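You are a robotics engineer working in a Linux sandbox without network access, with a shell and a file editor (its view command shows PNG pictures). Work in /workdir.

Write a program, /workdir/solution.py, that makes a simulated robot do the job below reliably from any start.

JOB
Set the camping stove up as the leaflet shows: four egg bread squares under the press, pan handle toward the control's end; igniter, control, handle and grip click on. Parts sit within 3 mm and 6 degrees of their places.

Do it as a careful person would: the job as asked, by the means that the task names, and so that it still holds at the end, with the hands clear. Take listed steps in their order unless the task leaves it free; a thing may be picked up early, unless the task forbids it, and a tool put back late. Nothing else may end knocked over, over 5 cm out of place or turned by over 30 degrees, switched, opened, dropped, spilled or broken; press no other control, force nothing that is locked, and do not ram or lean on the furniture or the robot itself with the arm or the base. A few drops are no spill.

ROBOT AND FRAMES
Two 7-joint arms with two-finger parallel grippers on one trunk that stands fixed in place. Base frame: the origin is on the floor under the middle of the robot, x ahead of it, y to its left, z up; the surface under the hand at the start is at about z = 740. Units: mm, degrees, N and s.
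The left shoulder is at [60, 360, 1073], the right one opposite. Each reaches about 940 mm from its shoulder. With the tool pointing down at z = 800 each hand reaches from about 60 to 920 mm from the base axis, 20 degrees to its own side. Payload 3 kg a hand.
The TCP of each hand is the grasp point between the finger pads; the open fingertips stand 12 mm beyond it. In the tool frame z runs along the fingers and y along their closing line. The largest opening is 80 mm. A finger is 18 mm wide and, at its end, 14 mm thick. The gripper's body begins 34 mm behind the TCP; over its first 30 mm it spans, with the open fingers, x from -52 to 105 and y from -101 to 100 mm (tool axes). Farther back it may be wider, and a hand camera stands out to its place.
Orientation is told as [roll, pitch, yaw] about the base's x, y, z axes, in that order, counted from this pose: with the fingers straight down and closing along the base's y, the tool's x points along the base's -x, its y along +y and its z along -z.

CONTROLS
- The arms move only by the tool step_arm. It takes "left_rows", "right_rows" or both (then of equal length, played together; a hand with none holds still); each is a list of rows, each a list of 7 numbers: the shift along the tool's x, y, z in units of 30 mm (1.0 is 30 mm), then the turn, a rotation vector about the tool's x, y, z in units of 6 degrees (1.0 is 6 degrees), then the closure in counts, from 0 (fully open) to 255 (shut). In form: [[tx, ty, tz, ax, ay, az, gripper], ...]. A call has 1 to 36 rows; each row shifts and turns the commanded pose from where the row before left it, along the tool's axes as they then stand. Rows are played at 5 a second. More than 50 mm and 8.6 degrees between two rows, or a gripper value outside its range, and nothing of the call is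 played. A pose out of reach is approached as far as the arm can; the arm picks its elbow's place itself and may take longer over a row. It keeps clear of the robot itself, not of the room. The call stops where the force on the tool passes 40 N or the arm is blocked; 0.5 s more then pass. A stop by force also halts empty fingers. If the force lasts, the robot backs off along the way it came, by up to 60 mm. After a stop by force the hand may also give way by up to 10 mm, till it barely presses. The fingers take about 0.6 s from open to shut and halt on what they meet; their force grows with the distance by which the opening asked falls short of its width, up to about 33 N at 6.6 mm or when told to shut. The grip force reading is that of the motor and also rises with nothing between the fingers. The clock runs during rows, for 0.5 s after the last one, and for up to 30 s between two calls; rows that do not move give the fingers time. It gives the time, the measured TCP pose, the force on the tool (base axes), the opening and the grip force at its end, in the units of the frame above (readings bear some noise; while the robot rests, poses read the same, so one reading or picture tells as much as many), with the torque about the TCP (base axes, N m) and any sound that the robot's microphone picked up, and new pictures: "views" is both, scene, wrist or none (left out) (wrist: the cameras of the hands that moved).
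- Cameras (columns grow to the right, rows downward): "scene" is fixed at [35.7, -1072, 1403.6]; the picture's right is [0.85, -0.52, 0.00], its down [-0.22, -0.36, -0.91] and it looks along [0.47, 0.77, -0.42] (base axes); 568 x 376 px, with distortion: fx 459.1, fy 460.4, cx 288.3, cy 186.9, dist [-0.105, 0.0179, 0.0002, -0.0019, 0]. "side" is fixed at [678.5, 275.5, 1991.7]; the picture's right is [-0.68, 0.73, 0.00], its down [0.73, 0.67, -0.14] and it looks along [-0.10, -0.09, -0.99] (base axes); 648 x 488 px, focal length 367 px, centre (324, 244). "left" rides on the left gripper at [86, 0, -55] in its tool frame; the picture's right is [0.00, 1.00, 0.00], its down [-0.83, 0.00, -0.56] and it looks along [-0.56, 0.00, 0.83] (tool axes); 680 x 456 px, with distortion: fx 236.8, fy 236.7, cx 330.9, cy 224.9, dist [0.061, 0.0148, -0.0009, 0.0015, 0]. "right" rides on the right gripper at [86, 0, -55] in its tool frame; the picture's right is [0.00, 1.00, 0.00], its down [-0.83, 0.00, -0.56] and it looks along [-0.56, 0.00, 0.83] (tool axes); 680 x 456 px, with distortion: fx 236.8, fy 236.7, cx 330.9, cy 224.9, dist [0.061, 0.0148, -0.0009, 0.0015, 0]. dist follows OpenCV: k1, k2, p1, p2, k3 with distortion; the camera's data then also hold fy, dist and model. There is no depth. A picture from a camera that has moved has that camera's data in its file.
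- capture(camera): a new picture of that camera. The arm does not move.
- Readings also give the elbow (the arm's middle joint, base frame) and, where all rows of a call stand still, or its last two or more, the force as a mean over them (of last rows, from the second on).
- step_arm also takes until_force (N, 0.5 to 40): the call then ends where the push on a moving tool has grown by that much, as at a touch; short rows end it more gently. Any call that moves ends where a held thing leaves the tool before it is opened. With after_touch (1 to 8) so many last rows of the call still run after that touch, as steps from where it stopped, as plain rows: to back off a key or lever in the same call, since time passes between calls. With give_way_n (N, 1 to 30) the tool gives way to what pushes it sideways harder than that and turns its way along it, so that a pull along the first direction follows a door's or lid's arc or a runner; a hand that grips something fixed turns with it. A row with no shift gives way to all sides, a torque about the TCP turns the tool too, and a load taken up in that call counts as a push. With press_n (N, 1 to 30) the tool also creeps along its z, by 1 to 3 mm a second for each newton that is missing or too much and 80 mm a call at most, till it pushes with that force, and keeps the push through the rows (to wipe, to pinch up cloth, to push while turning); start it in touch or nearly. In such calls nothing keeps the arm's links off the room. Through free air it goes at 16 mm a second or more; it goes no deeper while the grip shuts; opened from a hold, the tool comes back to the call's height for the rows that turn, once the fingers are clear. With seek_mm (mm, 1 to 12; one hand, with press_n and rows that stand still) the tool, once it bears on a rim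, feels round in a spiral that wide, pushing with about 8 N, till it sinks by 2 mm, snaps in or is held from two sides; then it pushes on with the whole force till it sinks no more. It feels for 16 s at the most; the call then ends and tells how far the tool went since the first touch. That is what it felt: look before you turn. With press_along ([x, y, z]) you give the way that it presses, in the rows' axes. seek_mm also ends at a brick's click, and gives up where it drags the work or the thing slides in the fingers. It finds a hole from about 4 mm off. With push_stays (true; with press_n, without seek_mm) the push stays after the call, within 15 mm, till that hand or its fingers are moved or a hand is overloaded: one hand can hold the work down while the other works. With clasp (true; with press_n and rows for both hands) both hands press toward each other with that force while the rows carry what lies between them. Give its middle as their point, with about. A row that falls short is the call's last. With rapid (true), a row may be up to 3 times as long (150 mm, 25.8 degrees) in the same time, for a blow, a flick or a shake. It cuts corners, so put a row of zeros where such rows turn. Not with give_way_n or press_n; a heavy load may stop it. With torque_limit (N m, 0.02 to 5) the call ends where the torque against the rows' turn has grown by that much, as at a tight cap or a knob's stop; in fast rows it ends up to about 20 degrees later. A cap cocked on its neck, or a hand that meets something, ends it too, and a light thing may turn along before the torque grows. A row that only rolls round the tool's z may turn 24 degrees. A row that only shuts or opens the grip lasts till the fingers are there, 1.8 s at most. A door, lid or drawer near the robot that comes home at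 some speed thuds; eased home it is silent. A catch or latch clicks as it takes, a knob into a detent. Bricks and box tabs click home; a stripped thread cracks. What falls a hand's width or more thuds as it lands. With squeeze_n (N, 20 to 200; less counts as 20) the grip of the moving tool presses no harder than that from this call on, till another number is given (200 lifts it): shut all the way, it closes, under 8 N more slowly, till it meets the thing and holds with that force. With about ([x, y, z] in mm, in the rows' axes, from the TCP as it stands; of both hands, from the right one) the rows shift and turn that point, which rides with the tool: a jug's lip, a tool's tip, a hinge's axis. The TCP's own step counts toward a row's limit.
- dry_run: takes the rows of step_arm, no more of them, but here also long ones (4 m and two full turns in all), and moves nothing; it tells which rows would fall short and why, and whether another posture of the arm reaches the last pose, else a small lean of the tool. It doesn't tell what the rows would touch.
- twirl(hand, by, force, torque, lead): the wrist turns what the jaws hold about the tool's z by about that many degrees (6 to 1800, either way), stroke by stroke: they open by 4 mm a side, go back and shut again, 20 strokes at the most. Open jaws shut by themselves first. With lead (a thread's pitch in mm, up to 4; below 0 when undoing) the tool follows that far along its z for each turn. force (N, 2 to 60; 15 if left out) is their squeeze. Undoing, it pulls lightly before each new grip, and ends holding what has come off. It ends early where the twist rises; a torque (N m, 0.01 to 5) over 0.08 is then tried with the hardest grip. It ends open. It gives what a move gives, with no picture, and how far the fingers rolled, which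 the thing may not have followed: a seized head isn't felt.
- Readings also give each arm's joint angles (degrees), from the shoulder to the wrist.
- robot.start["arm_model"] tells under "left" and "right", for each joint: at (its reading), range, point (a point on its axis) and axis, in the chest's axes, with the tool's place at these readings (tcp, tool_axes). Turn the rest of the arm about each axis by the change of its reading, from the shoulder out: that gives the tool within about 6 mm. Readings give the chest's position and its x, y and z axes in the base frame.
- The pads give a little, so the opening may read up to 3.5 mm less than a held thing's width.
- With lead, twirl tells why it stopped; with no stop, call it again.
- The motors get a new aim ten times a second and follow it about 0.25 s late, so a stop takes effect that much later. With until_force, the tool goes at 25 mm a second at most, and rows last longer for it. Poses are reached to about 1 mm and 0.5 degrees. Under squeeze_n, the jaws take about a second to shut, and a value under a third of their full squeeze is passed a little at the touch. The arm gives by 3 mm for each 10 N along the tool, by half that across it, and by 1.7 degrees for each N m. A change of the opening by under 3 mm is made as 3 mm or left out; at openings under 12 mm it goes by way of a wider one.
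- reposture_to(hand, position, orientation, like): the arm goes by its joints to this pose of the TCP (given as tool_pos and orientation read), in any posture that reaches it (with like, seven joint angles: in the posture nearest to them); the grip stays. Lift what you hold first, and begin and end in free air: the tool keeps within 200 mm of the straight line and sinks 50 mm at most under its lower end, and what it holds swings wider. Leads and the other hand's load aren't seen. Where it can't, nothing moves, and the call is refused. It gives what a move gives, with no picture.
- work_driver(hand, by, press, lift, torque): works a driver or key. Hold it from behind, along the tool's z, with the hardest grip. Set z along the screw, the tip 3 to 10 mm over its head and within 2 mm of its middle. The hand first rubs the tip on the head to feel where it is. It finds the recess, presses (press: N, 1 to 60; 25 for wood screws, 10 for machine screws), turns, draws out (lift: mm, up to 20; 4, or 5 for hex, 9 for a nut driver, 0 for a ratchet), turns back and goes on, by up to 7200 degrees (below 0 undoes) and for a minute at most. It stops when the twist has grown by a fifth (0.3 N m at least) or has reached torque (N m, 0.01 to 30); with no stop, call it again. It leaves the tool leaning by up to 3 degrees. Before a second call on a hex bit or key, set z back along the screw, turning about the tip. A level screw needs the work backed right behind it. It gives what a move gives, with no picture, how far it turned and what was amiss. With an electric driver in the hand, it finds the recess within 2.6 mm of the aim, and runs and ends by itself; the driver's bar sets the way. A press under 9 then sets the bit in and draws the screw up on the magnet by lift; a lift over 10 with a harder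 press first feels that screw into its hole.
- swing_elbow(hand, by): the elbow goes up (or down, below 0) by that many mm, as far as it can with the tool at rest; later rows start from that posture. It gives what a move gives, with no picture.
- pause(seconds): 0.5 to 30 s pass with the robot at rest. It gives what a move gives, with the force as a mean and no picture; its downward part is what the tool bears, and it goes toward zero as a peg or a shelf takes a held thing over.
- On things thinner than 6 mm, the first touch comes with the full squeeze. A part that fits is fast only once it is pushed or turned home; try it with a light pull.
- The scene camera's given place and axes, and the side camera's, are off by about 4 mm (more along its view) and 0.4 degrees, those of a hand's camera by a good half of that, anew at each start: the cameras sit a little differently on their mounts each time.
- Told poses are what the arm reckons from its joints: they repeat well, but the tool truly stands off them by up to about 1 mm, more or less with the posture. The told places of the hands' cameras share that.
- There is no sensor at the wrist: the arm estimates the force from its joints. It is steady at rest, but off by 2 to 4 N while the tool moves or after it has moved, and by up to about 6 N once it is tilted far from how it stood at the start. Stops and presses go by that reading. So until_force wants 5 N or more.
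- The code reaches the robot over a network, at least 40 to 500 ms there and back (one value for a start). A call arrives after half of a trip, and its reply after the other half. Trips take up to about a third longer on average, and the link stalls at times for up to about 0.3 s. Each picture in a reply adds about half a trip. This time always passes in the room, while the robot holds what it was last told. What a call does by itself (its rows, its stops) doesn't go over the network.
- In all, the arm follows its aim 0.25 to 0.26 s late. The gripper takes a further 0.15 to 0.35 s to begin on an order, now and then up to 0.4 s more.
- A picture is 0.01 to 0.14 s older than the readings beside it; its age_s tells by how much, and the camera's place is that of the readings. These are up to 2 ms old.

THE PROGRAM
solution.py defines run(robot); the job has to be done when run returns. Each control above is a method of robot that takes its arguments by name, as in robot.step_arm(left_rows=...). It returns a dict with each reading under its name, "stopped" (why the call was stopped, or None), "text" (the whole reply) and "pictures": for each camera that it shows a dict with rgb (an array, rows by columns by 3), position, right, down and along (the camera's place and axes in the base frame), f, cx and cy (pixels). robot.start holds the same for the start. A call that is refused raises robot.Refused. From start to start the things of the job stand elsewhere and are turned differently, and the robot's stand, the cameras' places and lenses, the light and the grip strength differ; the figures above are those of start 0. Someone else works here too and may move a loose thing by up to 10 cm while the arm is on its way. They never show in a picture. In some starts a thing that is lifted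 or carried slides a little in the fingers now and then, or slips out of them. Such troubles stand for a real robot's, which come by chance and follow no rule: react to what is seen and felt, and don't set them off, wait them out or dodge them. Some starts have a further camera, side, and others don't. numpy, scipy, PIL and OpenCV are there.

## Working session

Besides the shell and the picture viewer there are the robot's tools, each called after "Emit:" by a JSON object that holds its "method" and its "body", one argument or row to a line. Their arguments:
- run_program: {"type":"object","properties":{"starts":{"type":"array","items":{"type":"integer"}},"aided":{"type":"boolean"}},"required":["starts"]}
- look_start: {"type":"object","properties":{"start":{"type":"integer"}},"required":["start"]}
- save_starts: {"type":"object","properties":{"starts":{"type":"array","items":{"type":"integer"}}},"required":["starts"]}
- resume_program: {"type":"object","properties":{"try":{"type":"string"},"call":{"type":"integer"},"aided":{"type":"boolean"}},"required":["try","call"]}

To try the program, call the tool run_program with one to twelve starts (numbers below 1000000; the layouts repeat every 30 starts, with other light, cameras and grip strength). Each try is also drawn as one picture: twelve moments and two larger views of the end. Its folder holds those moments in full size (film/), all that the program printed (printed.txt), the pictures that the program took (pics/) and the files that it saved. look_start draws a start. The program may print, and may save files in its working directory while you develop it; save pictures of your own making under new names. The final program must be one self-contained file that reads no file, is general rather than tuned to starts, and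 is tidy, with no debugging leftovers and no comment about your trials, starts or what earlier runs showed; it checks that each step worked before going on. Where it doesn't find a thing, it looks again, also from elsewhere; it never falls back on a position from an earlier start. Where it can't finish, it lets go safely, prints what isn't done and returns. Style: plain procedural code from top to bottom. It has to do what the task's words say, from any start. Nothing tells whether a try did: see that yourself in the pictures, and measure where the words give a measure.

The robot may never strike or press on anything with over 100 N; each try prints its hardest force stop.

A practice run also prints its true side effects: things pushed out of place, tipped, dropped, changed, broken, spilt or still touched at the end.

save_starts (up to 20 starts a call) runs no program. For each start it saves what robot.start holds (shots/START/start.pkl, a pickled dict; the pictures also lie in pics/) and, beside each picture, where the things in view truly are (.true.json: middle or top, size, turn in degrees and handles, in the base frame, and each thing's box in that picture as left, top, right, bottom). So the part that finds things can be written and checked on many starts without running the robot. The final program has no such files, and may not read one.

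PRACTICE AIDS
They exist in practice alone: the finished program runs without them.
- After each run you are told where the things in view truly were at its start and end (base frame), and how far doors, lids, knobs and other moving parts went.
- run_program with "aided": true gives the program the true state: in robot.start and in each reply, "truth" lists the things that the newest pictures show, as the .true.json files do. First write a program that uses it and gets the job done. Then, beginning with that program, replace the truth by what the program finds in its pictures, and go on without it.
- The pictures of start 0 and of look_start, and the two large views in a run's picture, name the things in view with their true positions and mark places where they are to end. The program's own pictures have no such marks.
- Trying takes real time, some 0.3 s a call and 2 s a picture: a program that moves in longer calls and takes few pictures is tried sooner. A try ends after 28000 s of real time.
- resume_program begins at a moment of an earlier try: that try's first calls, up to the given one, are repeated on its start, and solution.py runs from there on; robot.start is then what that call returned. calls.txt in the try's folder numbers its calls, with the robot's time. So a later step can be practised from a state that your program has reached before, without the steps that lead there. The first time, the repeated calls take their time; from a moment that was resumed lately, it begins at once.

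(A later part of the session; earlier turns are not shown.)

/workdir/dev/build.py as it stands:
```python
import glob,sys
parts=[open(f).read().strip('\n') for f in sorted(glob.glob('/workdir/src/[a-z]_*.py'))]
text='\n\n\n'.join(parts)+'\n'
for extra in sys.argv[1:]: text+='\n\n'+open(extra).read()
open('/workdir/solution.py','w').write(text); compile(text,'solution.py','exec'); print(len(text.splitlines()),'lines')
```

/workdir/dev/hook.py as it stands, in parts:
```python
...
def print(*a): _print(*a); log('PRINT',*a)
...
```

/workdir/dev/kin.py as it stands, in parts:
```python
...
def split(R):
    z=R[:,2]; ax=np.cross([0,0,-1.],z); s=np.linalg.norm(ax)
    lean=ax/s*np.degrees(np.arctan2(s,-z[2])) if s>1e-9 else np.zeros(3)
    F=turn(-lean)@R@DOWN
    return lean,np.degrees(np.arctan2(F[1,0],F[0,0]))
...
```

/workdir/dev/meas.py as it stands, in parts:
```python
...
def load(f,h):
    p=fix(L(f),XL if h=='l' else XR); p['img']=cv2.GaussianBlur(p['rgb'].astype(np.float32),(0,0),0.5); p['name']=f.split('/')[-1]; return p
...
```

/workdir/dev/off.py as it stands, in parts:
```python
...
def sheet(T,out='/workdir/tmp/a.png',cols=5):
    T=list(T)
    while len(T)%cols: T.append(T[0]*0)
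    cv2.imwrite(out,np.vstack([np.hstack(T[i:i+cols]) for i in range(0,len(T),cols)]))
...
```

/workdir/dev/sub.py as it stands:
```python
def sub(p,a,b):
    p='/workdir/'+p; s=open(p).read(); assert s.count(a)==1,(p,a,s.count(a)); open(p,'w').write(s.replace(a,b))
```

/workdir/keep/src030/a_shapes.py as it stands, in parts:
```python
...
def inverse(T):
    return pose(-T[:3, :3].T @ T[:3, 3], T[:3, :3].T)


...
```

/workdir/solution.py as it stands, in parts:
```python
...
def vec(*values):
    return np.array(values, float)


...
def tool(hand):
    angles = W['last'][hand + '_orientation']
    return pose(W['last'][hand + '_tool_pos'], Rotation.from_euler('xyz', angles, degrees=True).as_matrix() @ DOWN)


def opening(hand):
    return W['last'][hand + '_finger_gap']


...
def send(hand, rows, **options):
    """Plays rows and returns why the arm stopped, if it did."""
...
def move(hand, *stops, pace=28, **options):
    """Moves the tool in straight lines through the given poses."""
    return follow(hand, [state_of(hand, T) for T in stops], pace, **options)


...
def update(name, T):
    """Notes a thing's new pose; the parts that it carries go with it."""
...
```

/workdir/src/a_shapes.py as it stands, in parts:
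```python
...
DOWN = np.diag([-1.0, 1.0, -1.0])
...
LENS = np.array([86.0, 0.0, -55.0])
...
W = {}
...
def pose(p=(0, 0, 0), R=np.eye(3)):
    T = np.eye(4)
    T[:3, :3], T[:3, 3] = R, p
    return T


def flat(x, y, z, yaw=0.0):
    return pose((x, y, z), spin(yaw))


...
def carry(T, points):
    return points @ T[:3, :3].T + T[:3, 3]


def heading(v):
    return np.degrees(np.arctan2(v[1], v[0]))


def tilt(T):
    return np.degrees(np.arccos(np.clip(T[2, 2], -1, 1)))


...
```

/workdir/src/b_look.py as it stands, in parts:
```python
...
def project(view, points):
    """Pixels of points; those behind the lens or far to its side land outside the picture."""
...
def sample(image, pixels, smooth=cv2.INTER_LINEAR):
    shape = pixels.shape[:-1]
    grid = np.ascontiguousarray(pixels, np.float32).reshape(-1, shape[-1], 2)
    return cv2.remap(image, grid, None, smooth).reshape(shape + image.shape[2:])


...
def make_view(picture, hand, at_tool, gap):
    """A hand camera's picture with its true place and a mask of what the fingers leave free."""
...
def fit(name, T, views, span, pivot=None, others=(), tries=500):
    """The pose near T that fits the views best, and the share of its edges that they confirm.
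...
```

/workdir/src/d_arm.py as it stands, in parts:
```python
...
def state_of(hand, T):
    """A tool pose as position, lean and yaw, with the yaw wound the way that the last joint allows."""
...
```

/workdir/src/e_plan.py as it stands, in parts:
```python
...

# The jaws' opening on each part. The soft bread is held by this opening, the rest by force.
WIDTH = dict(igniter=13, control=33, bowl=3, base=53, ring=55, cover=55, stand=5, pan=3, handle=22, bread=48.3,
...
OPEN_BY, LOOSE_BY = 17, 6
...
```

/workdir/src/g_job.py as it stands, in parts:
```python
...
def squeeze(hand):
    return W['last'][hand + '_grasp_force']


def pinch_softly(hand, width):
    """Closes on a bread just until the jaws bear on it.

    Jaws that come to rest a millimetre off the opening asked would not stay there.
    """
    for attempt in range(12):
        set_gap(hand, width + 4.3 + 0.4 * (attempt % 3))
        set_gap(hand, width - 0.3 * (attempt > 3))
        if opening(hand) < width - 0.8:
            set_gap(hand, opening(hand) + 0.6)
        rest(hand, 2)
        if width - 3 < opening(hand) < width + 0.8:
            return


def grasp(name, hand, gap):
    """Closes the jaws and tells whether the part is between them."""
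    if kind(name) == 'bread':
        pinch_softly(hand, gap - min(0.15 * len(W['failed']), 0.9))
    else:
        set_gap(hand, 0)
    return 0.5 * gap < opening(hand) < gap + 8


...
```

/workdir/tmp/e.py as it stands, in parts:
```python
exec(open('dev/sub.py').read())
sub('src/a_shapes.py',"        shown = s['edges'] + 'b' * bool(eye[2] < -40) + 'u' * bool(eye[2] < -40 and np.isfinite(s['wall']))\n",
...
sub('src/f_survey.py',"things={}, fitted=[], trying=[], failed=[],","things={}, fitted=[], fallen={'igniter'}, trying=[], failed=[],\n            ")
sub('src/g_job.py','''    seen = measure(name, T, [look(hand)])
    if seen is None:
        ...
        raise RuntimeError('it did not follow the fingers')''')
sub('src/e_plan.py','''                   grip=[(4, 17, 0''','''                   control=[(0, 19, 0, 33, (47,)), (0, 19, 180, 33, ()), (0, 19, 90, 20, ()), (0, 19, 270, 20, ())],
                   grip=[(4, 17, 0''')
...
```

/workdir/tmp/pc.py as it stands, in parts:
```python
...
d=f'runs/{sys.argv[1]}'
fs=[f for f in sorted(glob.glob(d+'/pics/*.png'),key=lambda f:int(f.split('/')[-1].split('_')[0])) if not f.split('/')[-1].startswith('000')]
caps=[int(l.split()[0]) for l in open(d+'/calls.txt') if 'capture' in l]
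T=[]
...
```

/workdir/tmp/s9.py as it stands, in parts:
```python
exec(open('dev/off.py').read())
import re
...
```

```bash
cd /workdir && cat src/b_look.py; sed -n 1,125p src/f_survey.py
```

```text
# ---------------------------------------------------------------- pictures

# Edges of a finger as the hand camera sees them: tool x, y outward from the pad's face, z.
FINGER_EDGES = np.array([
    [(8.97, 14.17, 9.17), (8.28, -0.23, 9.25)], [(9.06, 9.16, 8.58), (8.87, 9.4, -6.26)],
    [(8.8, 7.68, -6.75), (-8.41, 7.86, -6.34)], [(-8.41, 7.86, -6.34), (-8.75, 0.5, -5.66)],
    [(8.97, 14.17, 9.17), (8.77, 14.42, -6.59)], [(8.78, 16.07, -6.8), (10.45, 25.13, -22.98)],
    [(10.45, 25.13, -22.98), (10.18, 25.36, -29.11)], [(-8.41, 7.86, -6.34), (-10.35, 16.22, -20.71)],
    [(10.07, 11.74, -23.18), (10.61, 11.29, -31.45)], [(10.22, 16.51, -23.2), (10.07, 11.74, -23.18)]])
FINGER_SHIFT = vec(0.3, 0.0, 0.0)

# The boxes that hold a finger: x, y outward from the pad's face, z.
FINGER_BOXES = [((-9, 9), (0, 14.4), (-7, 12)), ((-10.5, 10.5), (7, 20), (-15, -7)),
                ((-10.5, 10.5), (11, 26), (-34, -15))]


def project(view, points):
    """Pixels of points; those behind the lens or far to its side land outside the picture."""
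    q = (points - view['at'][:3, 3]) @ view['at'][:3, :3]
    depth = np.maximum(q[..., 2], 1e-3)
    x, y = np.clip(q[..., 0] / depth, -3, 3), np.clip(q[..., 1] / depth, -3, 3)
    k1, k2, p1, p2 = view['dist'][:4]
    r2 = x * x + y * y
    k = 1 + r2 * (k1 + k2 * r2)
    return np.stack([view['f'] * (x * k + 2 * p1 * x * y + p2 * (r2 + 2 * x * x)) + view['cx'],
                     view['fy'] * (y * k + p1 * (r2 + 2 * y * y) + 2 * p2 * x * y) + view['cy']], -1)


def sample(image, pixels, smooth=cv2.INTER_LINEAR):
    shape = pixels.shape[:-1]
    grid = np.ascontiguousarray(pixels, np.float32).reshape(-1, shape[-1], 2)
    return cv2.remap(image, grid, None, smooth).reshape(shape + image.shape[2:])


def finger_corners(gap, side):
    return [np.array([(x, side * (gap / 2 + y), z) for x, y, z in itertools.product(*box)])
            for box in FINGER_BOXES]


def make_view(picture, hand, at_tool, gap):
    """A hand camera's picture with its true place and a mask of what the fingers leave free."""
    view = {key: picture[key] for key in ('f', 'fy', 'cx', 'cy', 'dist')}
    view.update(at=at_tool @ W['lens'][hand], tool=at_tool, hand=hand, rgb=picture['rgb'], slopes={})
    view['soft'] = cv2.GaussianBlur(picture['rgb'].astype(np.float32), (0, 0), 0.6) + 25
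    view['frame'] = np.zeros(picture['rgb'].shape[:2], np.float32)
    view['frame'][4:-20, 4:-4] = 1
    view['free'] = view['frame'].copy()
    for side in (-1, 1):
        for corners in finger_corners(gap, side):
            rim = cv2.convexHull(project(view, carry(at_tool, corners)).round().astype(np.int32))
            cv2.fillConvexPoly(view['free'], rim, 0)
    view['free'] = cv2.erode(view['free'], np.ones((7, 7)))
    return view


def slopes(view, blur):
    """The products of the colour gradients, from which an edge of any direction can be read."""
    if blur not in view['slopes']:
        soft = np.log(cv2.GaussianBlur(view['soft'], (0, 0), blur))
        gx, gy = (cv2.Sobel(soft, -1, *order) * (blur + 0.5) / 8 for order in ((1, 0), (0, 1)))
        view['slopes'][blur] = np.dstack([(gx * gx).sum(2), (gx * gy).sum(2), (gy * gy).sum(2)])
    return view['slopes'][blur]


def hidden(points, eye, things):
    """Which points the things, given as (name, pose), hide from eye."""
    hit = np.zeros(len(points), bool)
    for name, T in things:
        starts, rays = carry(inverse(T), points), unit((eye - points) @ T[:3, :3])
        layers = np.unique([(s['z0'] + 0.4, s['z1'] - 0.4) for s in SHAPES[kind(name)]])
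        lengths = np.c_[np.tile(np.geomspace(1.2, 110, 26), (len(points), 1)),
                        np.clip((layers - starts[:, 2:]) / (rays[:, 2:] + 1e-9), 1.2, 200)]
        local = starts[:, None] + lengths[..., None] * rays[:, None]
        near = (np.abs(local[..., :2]).max(-1) < radius(name)) & (local[..., 2] < height(name))
        solid = np.zeros(near.shape, bool)
        solid[near] = inside(name, local[near], -0.25)
        hit |= solid.any(1)
    return hit


def in_sight(view, points):
    pixels = project(view, points)[None]
    ahead_of_fingers = carry(inverse(view['tool']), points)[:, 0] > 11
    return np.where(ahead_of_fingers, sample(view['frame'], pixels)[0], sample(view['free'], pixels)[0]) > 0.9


def visible_edges(name, T, view, others=()):
    eye = view['at'][:3, 3]
    points, tangents = outline(name, carry(inverse(T), eye), lies(T))
    points, tangents = carry(T, points), tangents @ T[:3, :3].T
    shown = in_sight(view, points)
    shown[shown] = ~hidden(points[shown], eye, [(name, T), *others])
    return points[shown], tangents[shown]


# ---------------------------------------------------------------- fitting a shape to edges

def nudges(steps, pivot):
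    """Rigid motions from rows of shifts and turns in the pivot's axes."""
    D = np.tile(np.eye(4), (len(steps), 1, 1))
    D[:, :3, :3], D[:, :3, 3] = turn(steps[:, 3:]), steps[:, :3]
    return pivot @ D @ inverse(pivot)


def trace(view, edges, D):
    """Pixels and unit normals of the edge points under each of the motions D."""
    points, tangents = edges
    R = D[:, :3, :3].transpose(0, 2, 1)
    placed = points @ R + D[:, None, :3, 3]
    pixels = project(view, placed)
    along = project(view, placed + 0.3 * tangents @ R) - pixels
    along /= np.linalg.norm(along, axis=-1, keepdims=True) + 1e-9
    return pixels, along[..., ::-1] * [-1, 1]


def edge_strength(view, edges, D, blur):
    """For each motion and point, from 0 to 1, how well the picture has an edge of that direction."""
    pixels, n = trace(view, edges, D)
    xx, xy, yy = np.moveaxis(sample(slopes(view, blur), pixels), -1, 0)
    across = np.maximum(xx * n[..., 0] ** 2 + 2 * xy * n[..., 0] * n[..., 1] + yy * n[..., 1] ** 2, 0)
    across, along = np.sqrt(across), np.sqrt(np.maximum(xx + yy - across, 0))
    return np.maximum(across - 2 * along, 0) / (across + 0.06)


def nearest_edges(view, pixels, normals, reach):
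    """How far along its normal the strongest edge near each pixel lies, and whether there is one."""
    steps = np.arange(-reach - 1, reach + 1.01, 0.5)
    profile = sample(view['soft'], pixels[:, None] + steps[:, None] * normals[:, None], cv2.INTER_CUBIC)
    slope = np.linalg.norm(profile[:, 2:] - profile[:, :-2], axis=2)
    best = 1 + np.argmax(slope[:, 1:-1], 1)
    a, b, c = (slope[np.arange(len(best)), best + k] for k in (-1, 0, 1))
    fraction = np.clip(0.5 * (a - c) / np.minimum(a - 2 * b + c, -1e-6), -1, 1)
    return steps[best + 1] + 0.5 * fraction, (b >= a) & (b >= c) & (b > 0.03 * profile.mean((1, 2)))


def search_edges(pairs, pivot, span, tries):
    """The motion within span that lays the edges best on the pictures, found from coarse to fine."""
    rng = np.random.default_rng(0)
    pairs = [(view, (p[::len(p) // 50 + 1], t[::len(p) // 50 + 1])) for view, (p, t) in pairs]
    scales = [view['f'] / np.linalg.norm(p.mean(0) - view['at'][:3, 3]) for view, (p, _) in pairs]
    lever = np.radians(max(np.linalg.norm(p - pivot[:3, 3], axis=1).max() for _, (p, _) in pairs))
    extent = span * np.repeat([1, lever], 3)
    pitch = max((np.prod(np.maximum(2 * extent, 1)[span > 0]) / tries) ** (1 / np.count_nonzero(span)), 0.5)
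    steps = rng.uniform(-1, 1, (tries, 6)) * span
    steps[0] = 0
    for _ in range(4):
        score = 0
        for (view, edges), scale in zip(pairs, scales):
            blur = float(np.clip(2 ** np.round(np.log2(0.5 * pitch * scale)), 1, 4))
            score = score + edge_strength(view, edges, nudges(steps, pivot), blur).sum(1)
        leaders = steps[np.argsort(-score)[:12]]
        spread = np.minimum(span / 2, 0.6 * pitch / np.repeat([1, lever], 3))
        steps = np.vstack([leaders, np.repeat(leaders, 20, 0) + rng.normal(size=(240, 6)) * spread])
        steps = np.clip(steps, -span, span)
        pitch *= 0.55
    return leaders[0]


def polish_edges(pairs, pivot, span, step):
    """Least squares from step on, to a fraction of a pixel. A step of span weighs as much as one pixel's miss."""
    free = np.flatnonzero(span)
    step = step.copy()
    for reach in (2.5, 2, 1.5, 1.5, 1.5):
        D = nudges(np.vstack([step, step + 1e-3 * np.eye(6)[free]]), pivot)
        H, g = np.diag(1 / span[free] ** 2), -step[free] / span[free] ** 2
        for view, edges in pairs:
            pixels, normals = trace(view, edges, D)
            miss, found = nearest_edges(view, pixels[0], normals[0], reach)
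            J = ((pixels[1:] - pixels[0]) * normals[0]).sum(-1) / 1e-3
            weight = found / (1 + (miss / (0.4 * reach)) ** 2)
            H, g = H + (J * weight) @ J.T, g + (J * weight) @ miss
        step[free] += np.linalg.solve(H, g)
    return step


def fit(name, T, views, span, pivot=None, others=(), tries=500):
    """The pose near T that fits the views best, and the share of its edges that they confirm.

    span limits the shifts and turns along the axes of pivot, by default the room's at the part.
    """
    pivot = pose(T[:3, 3]) if pivot is None else pivot
    span = np.array(span, float)
    D = np.eye(4)[None]
    for coarse in (True, False):
        edges = [visible_edges(name, D[0] @ T, view, others) for view in views]
        pairs = [(view, (carry(inverse(D[0]), points), tangents @ D[0, :3, :3]))
                 for view, (points, tangents) in zip(views, edges) if len(points) >= 12]
        if not pairs:
            return T, 0.0
        step = search_edges(pairs, pivot, span, tries) if coarse else polish_edges(pairs, pivot, span / 4, step)
        D = nudges(step[None], pivot)
    return D[0] @ T, float(np.concatenate([edge_strength(view, edges, D, 1.0)[0] for view, edges in pairs]).mean())


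def calibrate(hand, picture, at_tool, gap):
    """Finds how the hand camera really sits on its mount, from where it sees the fingers."""
    W['lens'][hand] = inverse(at_tool) @ pose(picture['position'],
                                              np.c_[picture['right'], picture['down'], picture['along']])
    view = make_view(picture, hand, at_tool, gap)
    ends = np.vstack([(FINGER_EDGES + FINGER_SHIFT + [0, gap / 2, 0]) * [1, side, 1] for side in (-1, 1)])
    along = ends[:, 1] - ends[:, 0]
    points = ends[:, :1] + np.linspace(0.15, 0.85, 8)[:, None] * along[:, None]
    tangents = np.repeat(along / np.linalg.norm(along, axis=1, keepdims=True), 8, 0)
    pairs = [(view, (carry(at_tool, points.reshape(-1, 3)), tangents @ at_tool[:3, :3].T))]
    step = search_edges(pairs, view['at'], vec(6, 6, 12, 0, 0, 0), 8000)
    step = polish_edges(pairs, view['at'], vec(6, 6, 12, 0.4, 0.4, 0.4), step)
    W['lens'][hand] = W['lens'][hand] @ inverse(nudges(step[None], np.eye(4))[0])


# ---------------------------------------------------------------- keeping track of the things

# Where the hands look from (x, y, z, yaw, pitch): first the whole table, then from other sides.
OUTLOOKS = dict(left=[(560, 330, 1010, 0, 18), (740, 330, 1000, 0, 10), (720, 90, 1000, 0, 12), (540, 90, 1010, 0, 16)],
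                right=[(560, -280, 1010, 0, 18), (740, -280, 1000, 0, 10), (620, -400, 1010, 0, 12)])
SECOND_OUTLOOKS = dict(left=[(420, 330, 980, 0, 0), (640, 60, 990, -100, 5), (760, 200, 990, -150, 10)],
                       right=[(420, -120, 980, 0, 0), (620, -120, 990, 100, 5), (780, -200, 970, 30, 5)])

# The leaflet's steps: on what each part is centred, and its place in that thing's frame.
CELLS = [(x * 37.5, y * 37.5, 3.6) for x in (-1, 1) for y in (-1, 1)]
SEATS = {'igniter': ('stove', (-30, -40, 62)), 'control': ('stove', (88, -55, 59)), 'bowl': ('stove', (-30, 0, 58)),
         'base': ('stove', (-30, 0, 62)), 'ring': ('stove', (-30, 0, 80)), 'cover': ('stove', (-30, 0, 86)),
         'stand': ('stove', (-30, 0, 61)), 'pan': ('stove', (-30, 0, 108.3)), 'handle': ('pan', (100, 0, 23.3)),
         **{f'bread {k + 1}': ('pan', cell) for k, cell in enumerate(CELLS)},
         'press': ('pan', (0, 0, 21.5)), 'grip': ('press', (0, 0, 21))}
PALE = ('igniter', 'base')

# The share of its edges that has to show for a thing to count as seen.
CONVINCING = dict.fromkeys(SHAPES, 0.32) | dict(igniter=0.16, control=0.25, grip=0.25, base=0.25, stove=0.4)


def seat(name):
    """Where a part belongs, by the present place of what carries it."""
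    carrier, place = SEATS[name]
    base = W['things'][carrier] if carrier in W['fitted'] else seat(carrier)
    if kind(name) in ('bread', 'press'):
        # Halfway between where the pan is and where it belongs, they sit well by either.
        base = (base + seat('pan')) / 2
    return base @ flat(*place)


def besides(name):
    return [thing for thing in W['things'].items() if thing[0] != name]


def read_mark(view, T):
    """The control's pose, turned so that its y axis runs along the white mark; None if that doesn't show."""
    across, along = np.arange(-3.5, 3.6, 0.25), np.arange(5, 11.6, 0.5)
    strip = np.stack(np.broadcast_arrays(across, along[:, None], height('control')), -1)
    turned = [T @ flat(0, 0, 0, yaw) for yaw in range(0, 360, 5)]
    lines = [sample(view['soft'], project(view, carry(M, strip[:, 14:15]))).min(2).mean() for M in turned]
    T, ground = turned[np.argmax(lines)], np.median(lines)
    for _ in range(3):
        bright = sample(view['soft'], project(view, carry(T, strip)), cv2.INTER_CUBIC).min(2)
        peak = bright.max(1, keepdims=True)
        if peak.min() < 1.25 * ground or not in_sight(view, carry(T, strip[:, 14])).all():
            return None
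        weight = np.maximum(bright - (0.7 * ground + 0.3 * peak), 0)
        slope, shift = np.polyfit(along, weight @ across / weight.sum(1), 1)
        T = T @ flat(0, 0, 0, -np.degrees(np.arctan(slope)))
    return T if abs(shift) < 2.5 and abs(slope) < 0.02 else None


def pin_contrast(view, T):
    """How plainly the view shows the igniter's thin pin where the pose T has it."""
    eye = view['at'][:3, 3]
    axis = carry(T, np.arange(26, 29.6, 0.5)[:, None] * UP)
    across = unit(np.cross(T[:3, 2], axis[0] - eye))
    shown = in_sight(view, axis) & ~hidden(axis, eye, [('igniter', T)])
    strip = axis[:, None] + np.arange(-3.25, 3.3, 0.25)[:, None] * across
    profile = (np.log(sample(view['soft'], project(view, strip)) + 1) * shown[:, None, None]).mean(0)
    left, middle, right = profile[:-16], profile[8:-8], profile[16:]
    return (np.linalg.norm(middle - (left + right) / 2, axis=1) - np.linalg.norm(left - right, axis=1) / 2).max()


def oriented(name, T, views):
    """The pose T with what the outline doesn't tell: where the control's mark and the igniter's pin point."""
    views = best_views(views, T)
    if name == 'control' and tilt(T) < 45:
        return next((M for M in (read_mark(view, T) for view in views) if M is not None), T)
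    if name == 'igniter' and lies(T):
        reverse = T @ pose(24 * UP, turn([180, 0, 0]))
        return reverse if sum(pin_contrast(view, reverse) - pin_contrast(view, T) for view in views) > 0.03 else T
    return T


def way_up(name, T, views):
    """The pose of a part that rests at T, turned over if it has fallen and the views show its underside."""
    if name not in TELLTALES or name not in W['fallen'] or lies(T):
        return T
    views, (circles, least) = best_views(views, T), TELLTALES[name]
    T = T @ upturned(name) if tilt(T) > 90 else T
    (T, upright), (turned, evidence) = (fit(name, guess, views, (6, 6, 0, 0, 0, 0), others=besides(name))
                                        for guess in (T, T @ upturned(name)))
    for r, z, sign in circles:
        points, tangents = loop(disc(r, 0, 0), z, 0, 1)
        edges = carry(turned, points), tangents @ turned[:3, :3].T
        strength = [edge_strength(view, edges, np.eye(4)[None], 0.5)[0, in_sight(view, edges[0])] for view in views]
        evidence += sign * np.hstack(strength).sum() / max(len(np.hstack(strength)), 1)
    return turned if evidence - upright > least else oriented(name, T, views)


def golden(T, view):
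    """Whether the view shows a bread's colours at T; the ribs and walls of the pan can pass for its edges."""
    add_tones(view)
    points = carry(T, np.vstack([loop(SHAPES['bread'][0], z, 4, 4)[0] for z in (height('bread'), 8)]))
    points = points[in_sight(view, points)]
    tone = np.maximum(view['tones']['yellow'], view['tones']['brass'])
    return len(points) < 10 or sample(tone, project(view, points)[None]).mean() > 0.27


def measure(name, T, views, slack=6.0, others=None, twists=(0,)):
    """The pose of a thing that rests at about T, or turned by one of twists; None if the views don't show it."""
    turns = 0 if not PERIOD[kind(name)] and not lies(T) else min(12, 60 * slack / radius(name))
    others = besides(name) if others is None else others
    T, support = max((fit(name, pose(T[:3, 3], spin(twist) @ T[:3, :3]), views, (slack, slack, 0, 0, 0, turns),
                          others=others) for twist in (twists if turns else (0,))), key=lambda result: result[1])
    if support < CONVINCING[kind(name)]:
        return None
    if kind(name) == 'bread' and not golden(T, views[0]):
        return None
    return oriented(name, T, views)


def update(name, T):
    """Notes a thing's new pose; the parts that it carries go with it."""
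    change = T @ inverse(W['things'][name])
    for part in W['fitted']:
        if part in SEATS and SEATS[part][0] == name:
            update(part, change @ W['things'][part])
    W['things'][name] = T


def look_round(outlooks):
    views = []
```

```bash
cd /workdir && cat > tmp/bw.py <<'E'
exec(open('dev/off.py').read())
d='runs/047_start24'
fs=[f for f in sorted(glob.glob(d+'/pics/*.png'),key=lambda f:int(f.split('/')[-1].split('_')[0])) if not f.split('/')[-1].startswith('000')]
caps=[int(l.split()[0]) for l in open(d+'/calls.txt') if 'capture' in l]
out=[]
for c in (583,664,711,752,792,834,865,943,1024,1059):
    f=fs[caps.index(c)]; j=json.load(open(f[:-4]+'.json')); rgb=cv2.imread(f)[:,:,::-1].copy()
    at=pose(j['position'],np.c_[j['right'],j['down'],j['along']]); T=at@inverse(pose(LENS,np.c_[[0,1,0],[-.82646,0,-.563],[-.563,0,.82646]]))
    W['lens']={'right':inverse(T)@at}; j['rgb']=rgb; j.setdefault('fy',j['f']); v=make_view(j,'right',T,65)
    tcp=T[:3,3]; yaw=heading(T[:3,1]); B=flat(tcp[0],tcp[1],740,yaw); B,s=fit('bread',B,[v],(10,10,0,0,0,6))
    g=np.arange(-32,32,0.2); P=np.stack(np.broadcast_arrays(g[None,:],g[:,None],16.0),-1)
    im=sample(v['rgb'],project(v,carry(B,P)),cv2.INTER_CUBIC)[:,:,::-1].copy()
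    for e in (-24.1,24.1):
        k=int(round((e+32)/.2)); im[::4,k]=(255,0,0); im[k,::4]=(255,0,0)
    cv2.putText(im,f'{c} {B[0,3]:.0f},{B[1,3]:.0f} y{yaw:.0f}',(3,16),0,.55,(255,255,255),2); out.append(im); print(c,tcp,state_of.__name__,tilt(T@pose([0,0,0],DOWN)),B[:3,3],s)
sheet(out)
E
python3 tmp/bw.py
```

```text
583 [773.75 -91.3  808.9 ] state_of 0.5044869896293328 [772.97 -90.62 740.  ] 0.6536000659641115
664 [772.85 -94.63 809.05] state_of 0.0 [771.9  -93.83 740.  ] 0.46696113785260984
711 [772.92 -94.64 808.13] state_of 0.91386191368555 [773.42 -88.4  740.  ] 0.47774708796277787
752 [771.05 -96.22 808.37] state_of 4.9861547195542 [774.87 -90.95 740.  ] 0.4946200938641082
792 [772.79 -91.07 808.5 ] state_of 5.144009411965755 [774.51 -91.6  740.  ] 0.5072075096362589
834 [751.92 186.67 809.16] state_of 0.45511465520832345 [752.52 187.89 740.  ] 0.6309101718603201
865 [774.16 -90.25 809.2 ] state_of 0.43910846249431457 [773.61 -88.63 740.  ] 0.4724054800182138
943 [772.49 -95.07 808.41] state_of 5.315731696019912 [773.59 -95.73 740.  ] 0.49955077144325666
1024 [772.88 -97.07 808.85] state_of 0.6891046112687701 [771.73 -97.72 740.  ] 0.5345664355895996
1059 [794.95  15.19 808.81] state_of 9.917488146192227 [794.43  14.41 740.  ] 0.6589164618889602
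```

View /workdir/tmp/a.png

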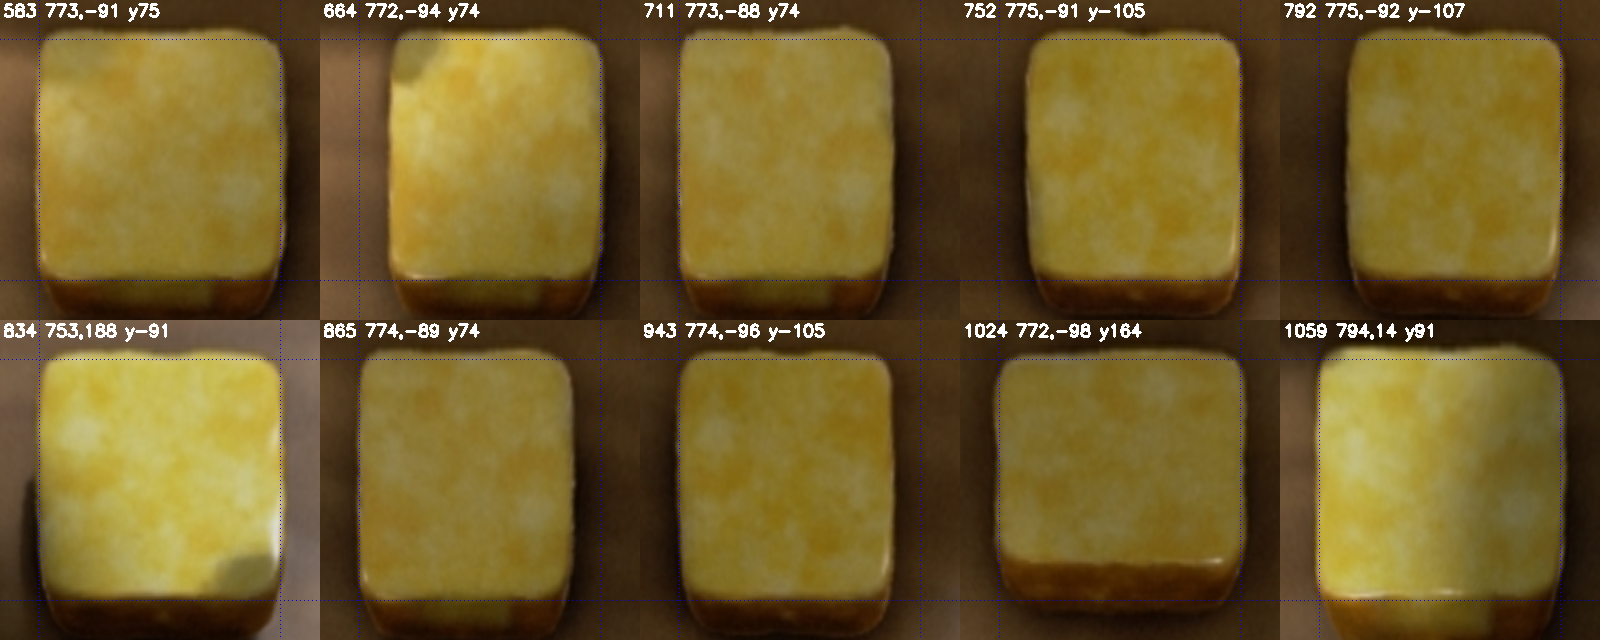

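```bash
cd /workdir && python3 - <<'E'
exec(open('dev/sub.py').read())
s=open('src/g_job.py').read()
a=s.index('def pinch_softly'); b=s.index('def grasp(')
sub('src/g_job.py',s[a:b],'''def pinch_softly(hand, width):
    """Closes on a bread just until the jaws bear on it.

    Jaws that rest a millimetre off the opening asked would not stay there, so their own opening is asked next.
    """
    for attempt in range(8):
        set_gap(hand, width + OPEN_BY)
        set_gap(hand, width)
        if width - 2.4 < opening(hand) < width + 0.8:
            set_gap(hand, opening(hand) + 0.3)
            if width - 2.8 < opening(hand) < width + 0.8 and (squeeze(hand) > 0.5 or attempt > 2):
                return


''')
sub('src/g_job.py',"pinch_softly(hand, gap - min(0.15 * len(W['failed']), 0.9))","pinch_softly(hand, gap - 0.9)")
sub('src/e_plan.py',"The soft bread is held by this opening, the rest by force.","The soft bread is held by a little less, the rest by force.")
E
cat > tmp/probe4.py <<'E'
def run(robot):
    h='right'; W.update(robot=robot,last=robot.start,closure={h:47},clicked=False,load=None,failed=[],shoulder={h:vec(60,-360,1073)})
    out=open('cycles.txt','w',buffering=1); seq=[]
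    global set_gap
    sg=set_gap
    def set_gap(hand,g): sg(hand,g); seq.append(f"{opening(h)}/{squeeze(h)}")
    home=tool(h)
    for k in range(40):
        seq.clear(); pinch_softly(h,47.4)
        stop=send(h,[[0,0,-12.5/30,0,0,0]]*4+[[0]*6]); a=f"{opening(h)}/{squeeze(h)}"
        tr=robot.capture(camera=h)['truth']; tr=tr['things'] if isinstance(tr,dict) else tr
        t=min([t for t in tr if 'bread square' in t['name']],key=lambda t:np.hypot(*(home[:2,3]-t['centre'][:2])))
        print(' '.join(seq[1:]),'|',a,'HELD' if t['centre'][2]>770 else 'LOST',t['centre'],stop or '',file=out)
        move(h,home,pace=10)
    set_gap(h,64)
E
python3 dev/build.py tmp/probe4.py
```

```text
2038 lines
```

Emit:
{"method": "resume_program", "body": {
  "try": "047_start24",
  "call": 585,
  "aided": true
}}

```text
start 24: the program ran to its end; ended at 1416 s after 256 calls; force stops 0; side effects: none; picture: runs/051_start24/film.png
truly, at the start (base frame, mm): camping stove middle [536.0, 57.0, 778.0], turned 84.0 degrees; drip bowl middle [638.0, 543.0, 747.0], turned -2.0 degrees; burner base middle [578.0, -182.0, 751.0], turned -61.0 degrees; flame ring middle [701.0, -184.0, 745.0], turned 82.0 degrees; flame cover middle [416.0, -228.0, 747.0], turned 121.0 degrees; pot stand middle [872.0, 506.0, 763.0], turned 105.0 degrees; griddle pan middle [580.0, 326.0, 756.0], turned 21.0 degrees; egg bread square middle [747.0, 184.0, 749.0], turned -99.0 degrees; egg bread square middle [716.0, 17.0, 749.0], turned -72.0 degrees; egg bread square middle [794.0, 17.0, 749.0], turned -87.0 degrees; egg bread square middle [774.0, -91.0, 749.0], turned -104.0 degrees; bread press middle [827.0, 301.0, 757.0], turned -95.0 degrees; igniter middle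 [511.0, -174.0, 747.0], turned -149.0 degrees; gas control middle [706.0, 92.0, 750.0], turned 82.0 degrees; griddle handle middle [639.0, -107.0, 748.0], turned 2.0 degrees; press grip middle [728.0, -282.0, 753.0], turned -11.0 degrees
truly, at the end (base frame, mm): camping stove middle [536.0, 57.0, 778.0], turned 84.0 degrees; drip bowl middle [541.0, 26.0, 805.0], turned -23.0 degrees; burner base middle [539.0, 26.0, 813.0], turned 24.0 degrees; flame ring middle [540.0, 27.0, 825.0], turned 107.0 degrees; pot stand middle [541.0, 25.0, 824.0], turned 174.0 degrees; griddle pan middle [543.0, 42.0, 864.0], turned 84.0 degrees; egg bread square middle [752.0, 188.0, 749.0], turned -91.0 degrees; egg bread square middle [716.0, 17.0, 749.0], turned -72.0 degrees; egg bread square middle [794.0, 17.0, 749.0], turned -87.0 degrees; egg bread square middle [779.0, -93.0, 748.0], turned -105.0 degrees; bread press middle [827.0, 301.0, 757.0], turned -95.0 degrees; igniter middle [580.0, 22.0, 814.0], turned 87.0 degrees; gas control middle [606.0, 138.0, 809.0], turned 84.0 degrees; griddle handle middle [557.0, 177.0, 878.0], turned 84.0 degrees; press grip middle [728.0, -282.0, 753.0], turned -11.0 degrees; camping stove leaflet middle [951.0, -3.0, 873.0], turned -90.0 degrees
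```

```bash
cd /workdir; cat runs/051_start24/cycles.txt | cut -c1-170; python3 dev/build.py
```

```text
47.2/1.3 47.2/1.6 | 47.2/1.4 HELD [774.0, -92.0, 799.0] 
46.2/1.9 46.2/1.6 | 46.2/1.4 HELD [774.0, -92.0, 799.0] 
47.8/2.1 47.8/2.0 | 47.8/1.6 HELD [774.0, -92.0, 799.0] 
46.2/1.5 46.4/2.6 | 46.7/2.2 HELD [774.0, -92.0, 799.0] 
45.9/1.9 45.9/2.0 | 45.6/2.5 HELD [774.0, -92.0, 799.0] 
46.2/1.3 46.2/0.9 | 46.2/1.3 HELD [774.0, -93.0, 799.0] 
46.4/2.2 46.4/2.5 | 46.4/2.2 HELD [774.0, -92.0, 799.0] 
46.4/1.8 46.4/2.4 | 46.4/2.0 HELD [774.0, -92.0, 799.0] 
45.9/2.4 45.9/1.9 | 46.2/2.1 HELD [774.0, -92.0, 799.0] 
45.9/1.0 45.9/1.4 | 45.9/1.5 HELD [774.0, -92.0, 799.0] 
47.8/2.0 47.8/2.3 | 47.8/2.3 HELD [774.0, -92.0, 798.0] 
46.2/2.0 46.2/1.9 | 46.2/2.4 HELD [773.0, -92.0, 799.0] 
47.8/2.2 47.8/2.0 | 47.8/1.7 HELD [774.0, -92.0, 799.0] 
45.9/1.5 45.9/1.3 | 45.9/1.6 HELD [773.0, -92.0, 799.0] 
47.5/2.0 47.5/1.7 | 47.8/2.4 HELD [774.0, -92.0, 799.0] 
45.9/1.0 45.9/0.8 | 45.9/1.1 HELD [774.0, -92.0, 799.0] 
47.5/2.0 47.2/1.1 | 47.5/2.7 HELD [773.0, -92.0, 798.0] 
46.2/2.0 46.4/2.1 | 46.2/1.7 HELD [774.0, -92.0, 799.0] 
47.5/0.1 47.8/1.0 | 47.8/0.9 HELD [774.0, -92.0, 799.0] 
45.6/1.9 45.6/2.0 | 45.6/1.0 HELD [773.0, -92.0, 799.0] 
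47.2/0.9 47.5/1.0 | 47.2/0.6 HELD [774.0, -92.0, 799.0] 
47.5/1.0 47.5/0.9 | 47.5/1.4 HELD [774.0, -92.0, 798.0] 
47.2/0.9 47.5/0.5 64.5/0.0 47.2/0.1 47.5/1.2 | 47.5/1.4 HELD [774.0, -92.0, 798.0] 
47.5/0.0 47.8/0.9 | 47.8/2.0 HELD [774.0, -92.0, 798.0] 
47.5/0.9 47.5/0.0 64.5/0.0 45.9/0.3 45.9/0.6 | 45.9/0.6 HELD [778.0, -93.0, 791.0] 
47.8/2.2 47.8/1.8 | 47.8/2.2 HELD [778.0, -93.0, 798.0] 
47.5/0.1 47.5/1.1 | 47.5/1.9 HELD [778.0, -93.0, 797.0] 
47.0/0.1 47.5/1.7 | 47.5/1.8 HELD [778.0, -93.0, 798.0] 
45.6/1.9 45.9/2.1 | 46.2/2.4 HELD [778.0, -93.0, 797.0] 
47.8/2.2 47.8/2.3 | 47.8/1.9 HELD [777.0, -93.0, 798.0] 
45.6/1.8 46.2/2.0 | 46.2/1.7 HELD [778.0, -93.0, 797.0] 
47.5/1.5 47.5/2.3 | 47.5/2.1 HELD [778.0, -92.0, 798.0] 
47.2/0.6 47.5/0.3 64.5/0.0 47.2/0.1 47.5/0.0 64.5/0.1 47.2/0.0 47.5/0.1 64.5/0.0 45.6/1.0 46.2/2.1 | 45.6/1.1 HELD [777.0, -93.0, 799.0] 
47.5/2.2 47.5/2.4 | 47.5/1.9 HELD [779.0, -93.0, 798.0] 
45.9/2.7 45.6/2.7 | 45.6/1.7 HELD [778.0, -93.0, 798.0] 
45.6/2.0 45.6/2.4 | 45.6/2.6 HELD [778.0, -93.0, 799.0] 
47.2/0.0 47.5/0.7 | 47.5/0.7 HELD [778.0, -94.0, 799.0] 
45.9/3.4 45.6/1.9 | 45.4/1.4 HELD [779.0, -93.0, 798.0] 
47.0/0.0 47.2/0.6 | 47.2/0.5 HELD [779.0, -93.0, 798.0] 
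45.9/3.1 45.6/2.3 | 45.6/2.1 HELD [779.0, -94.0, 798.0] 
2021 lines
```

```bash
cd /workdir && python3 dev/build.py && cp solution.py keep/solution052.py && cp -r src keep/src052 && grep -n "probe\|_LOG\|pickle" solution.py | head
```

```text
2021 lines
```

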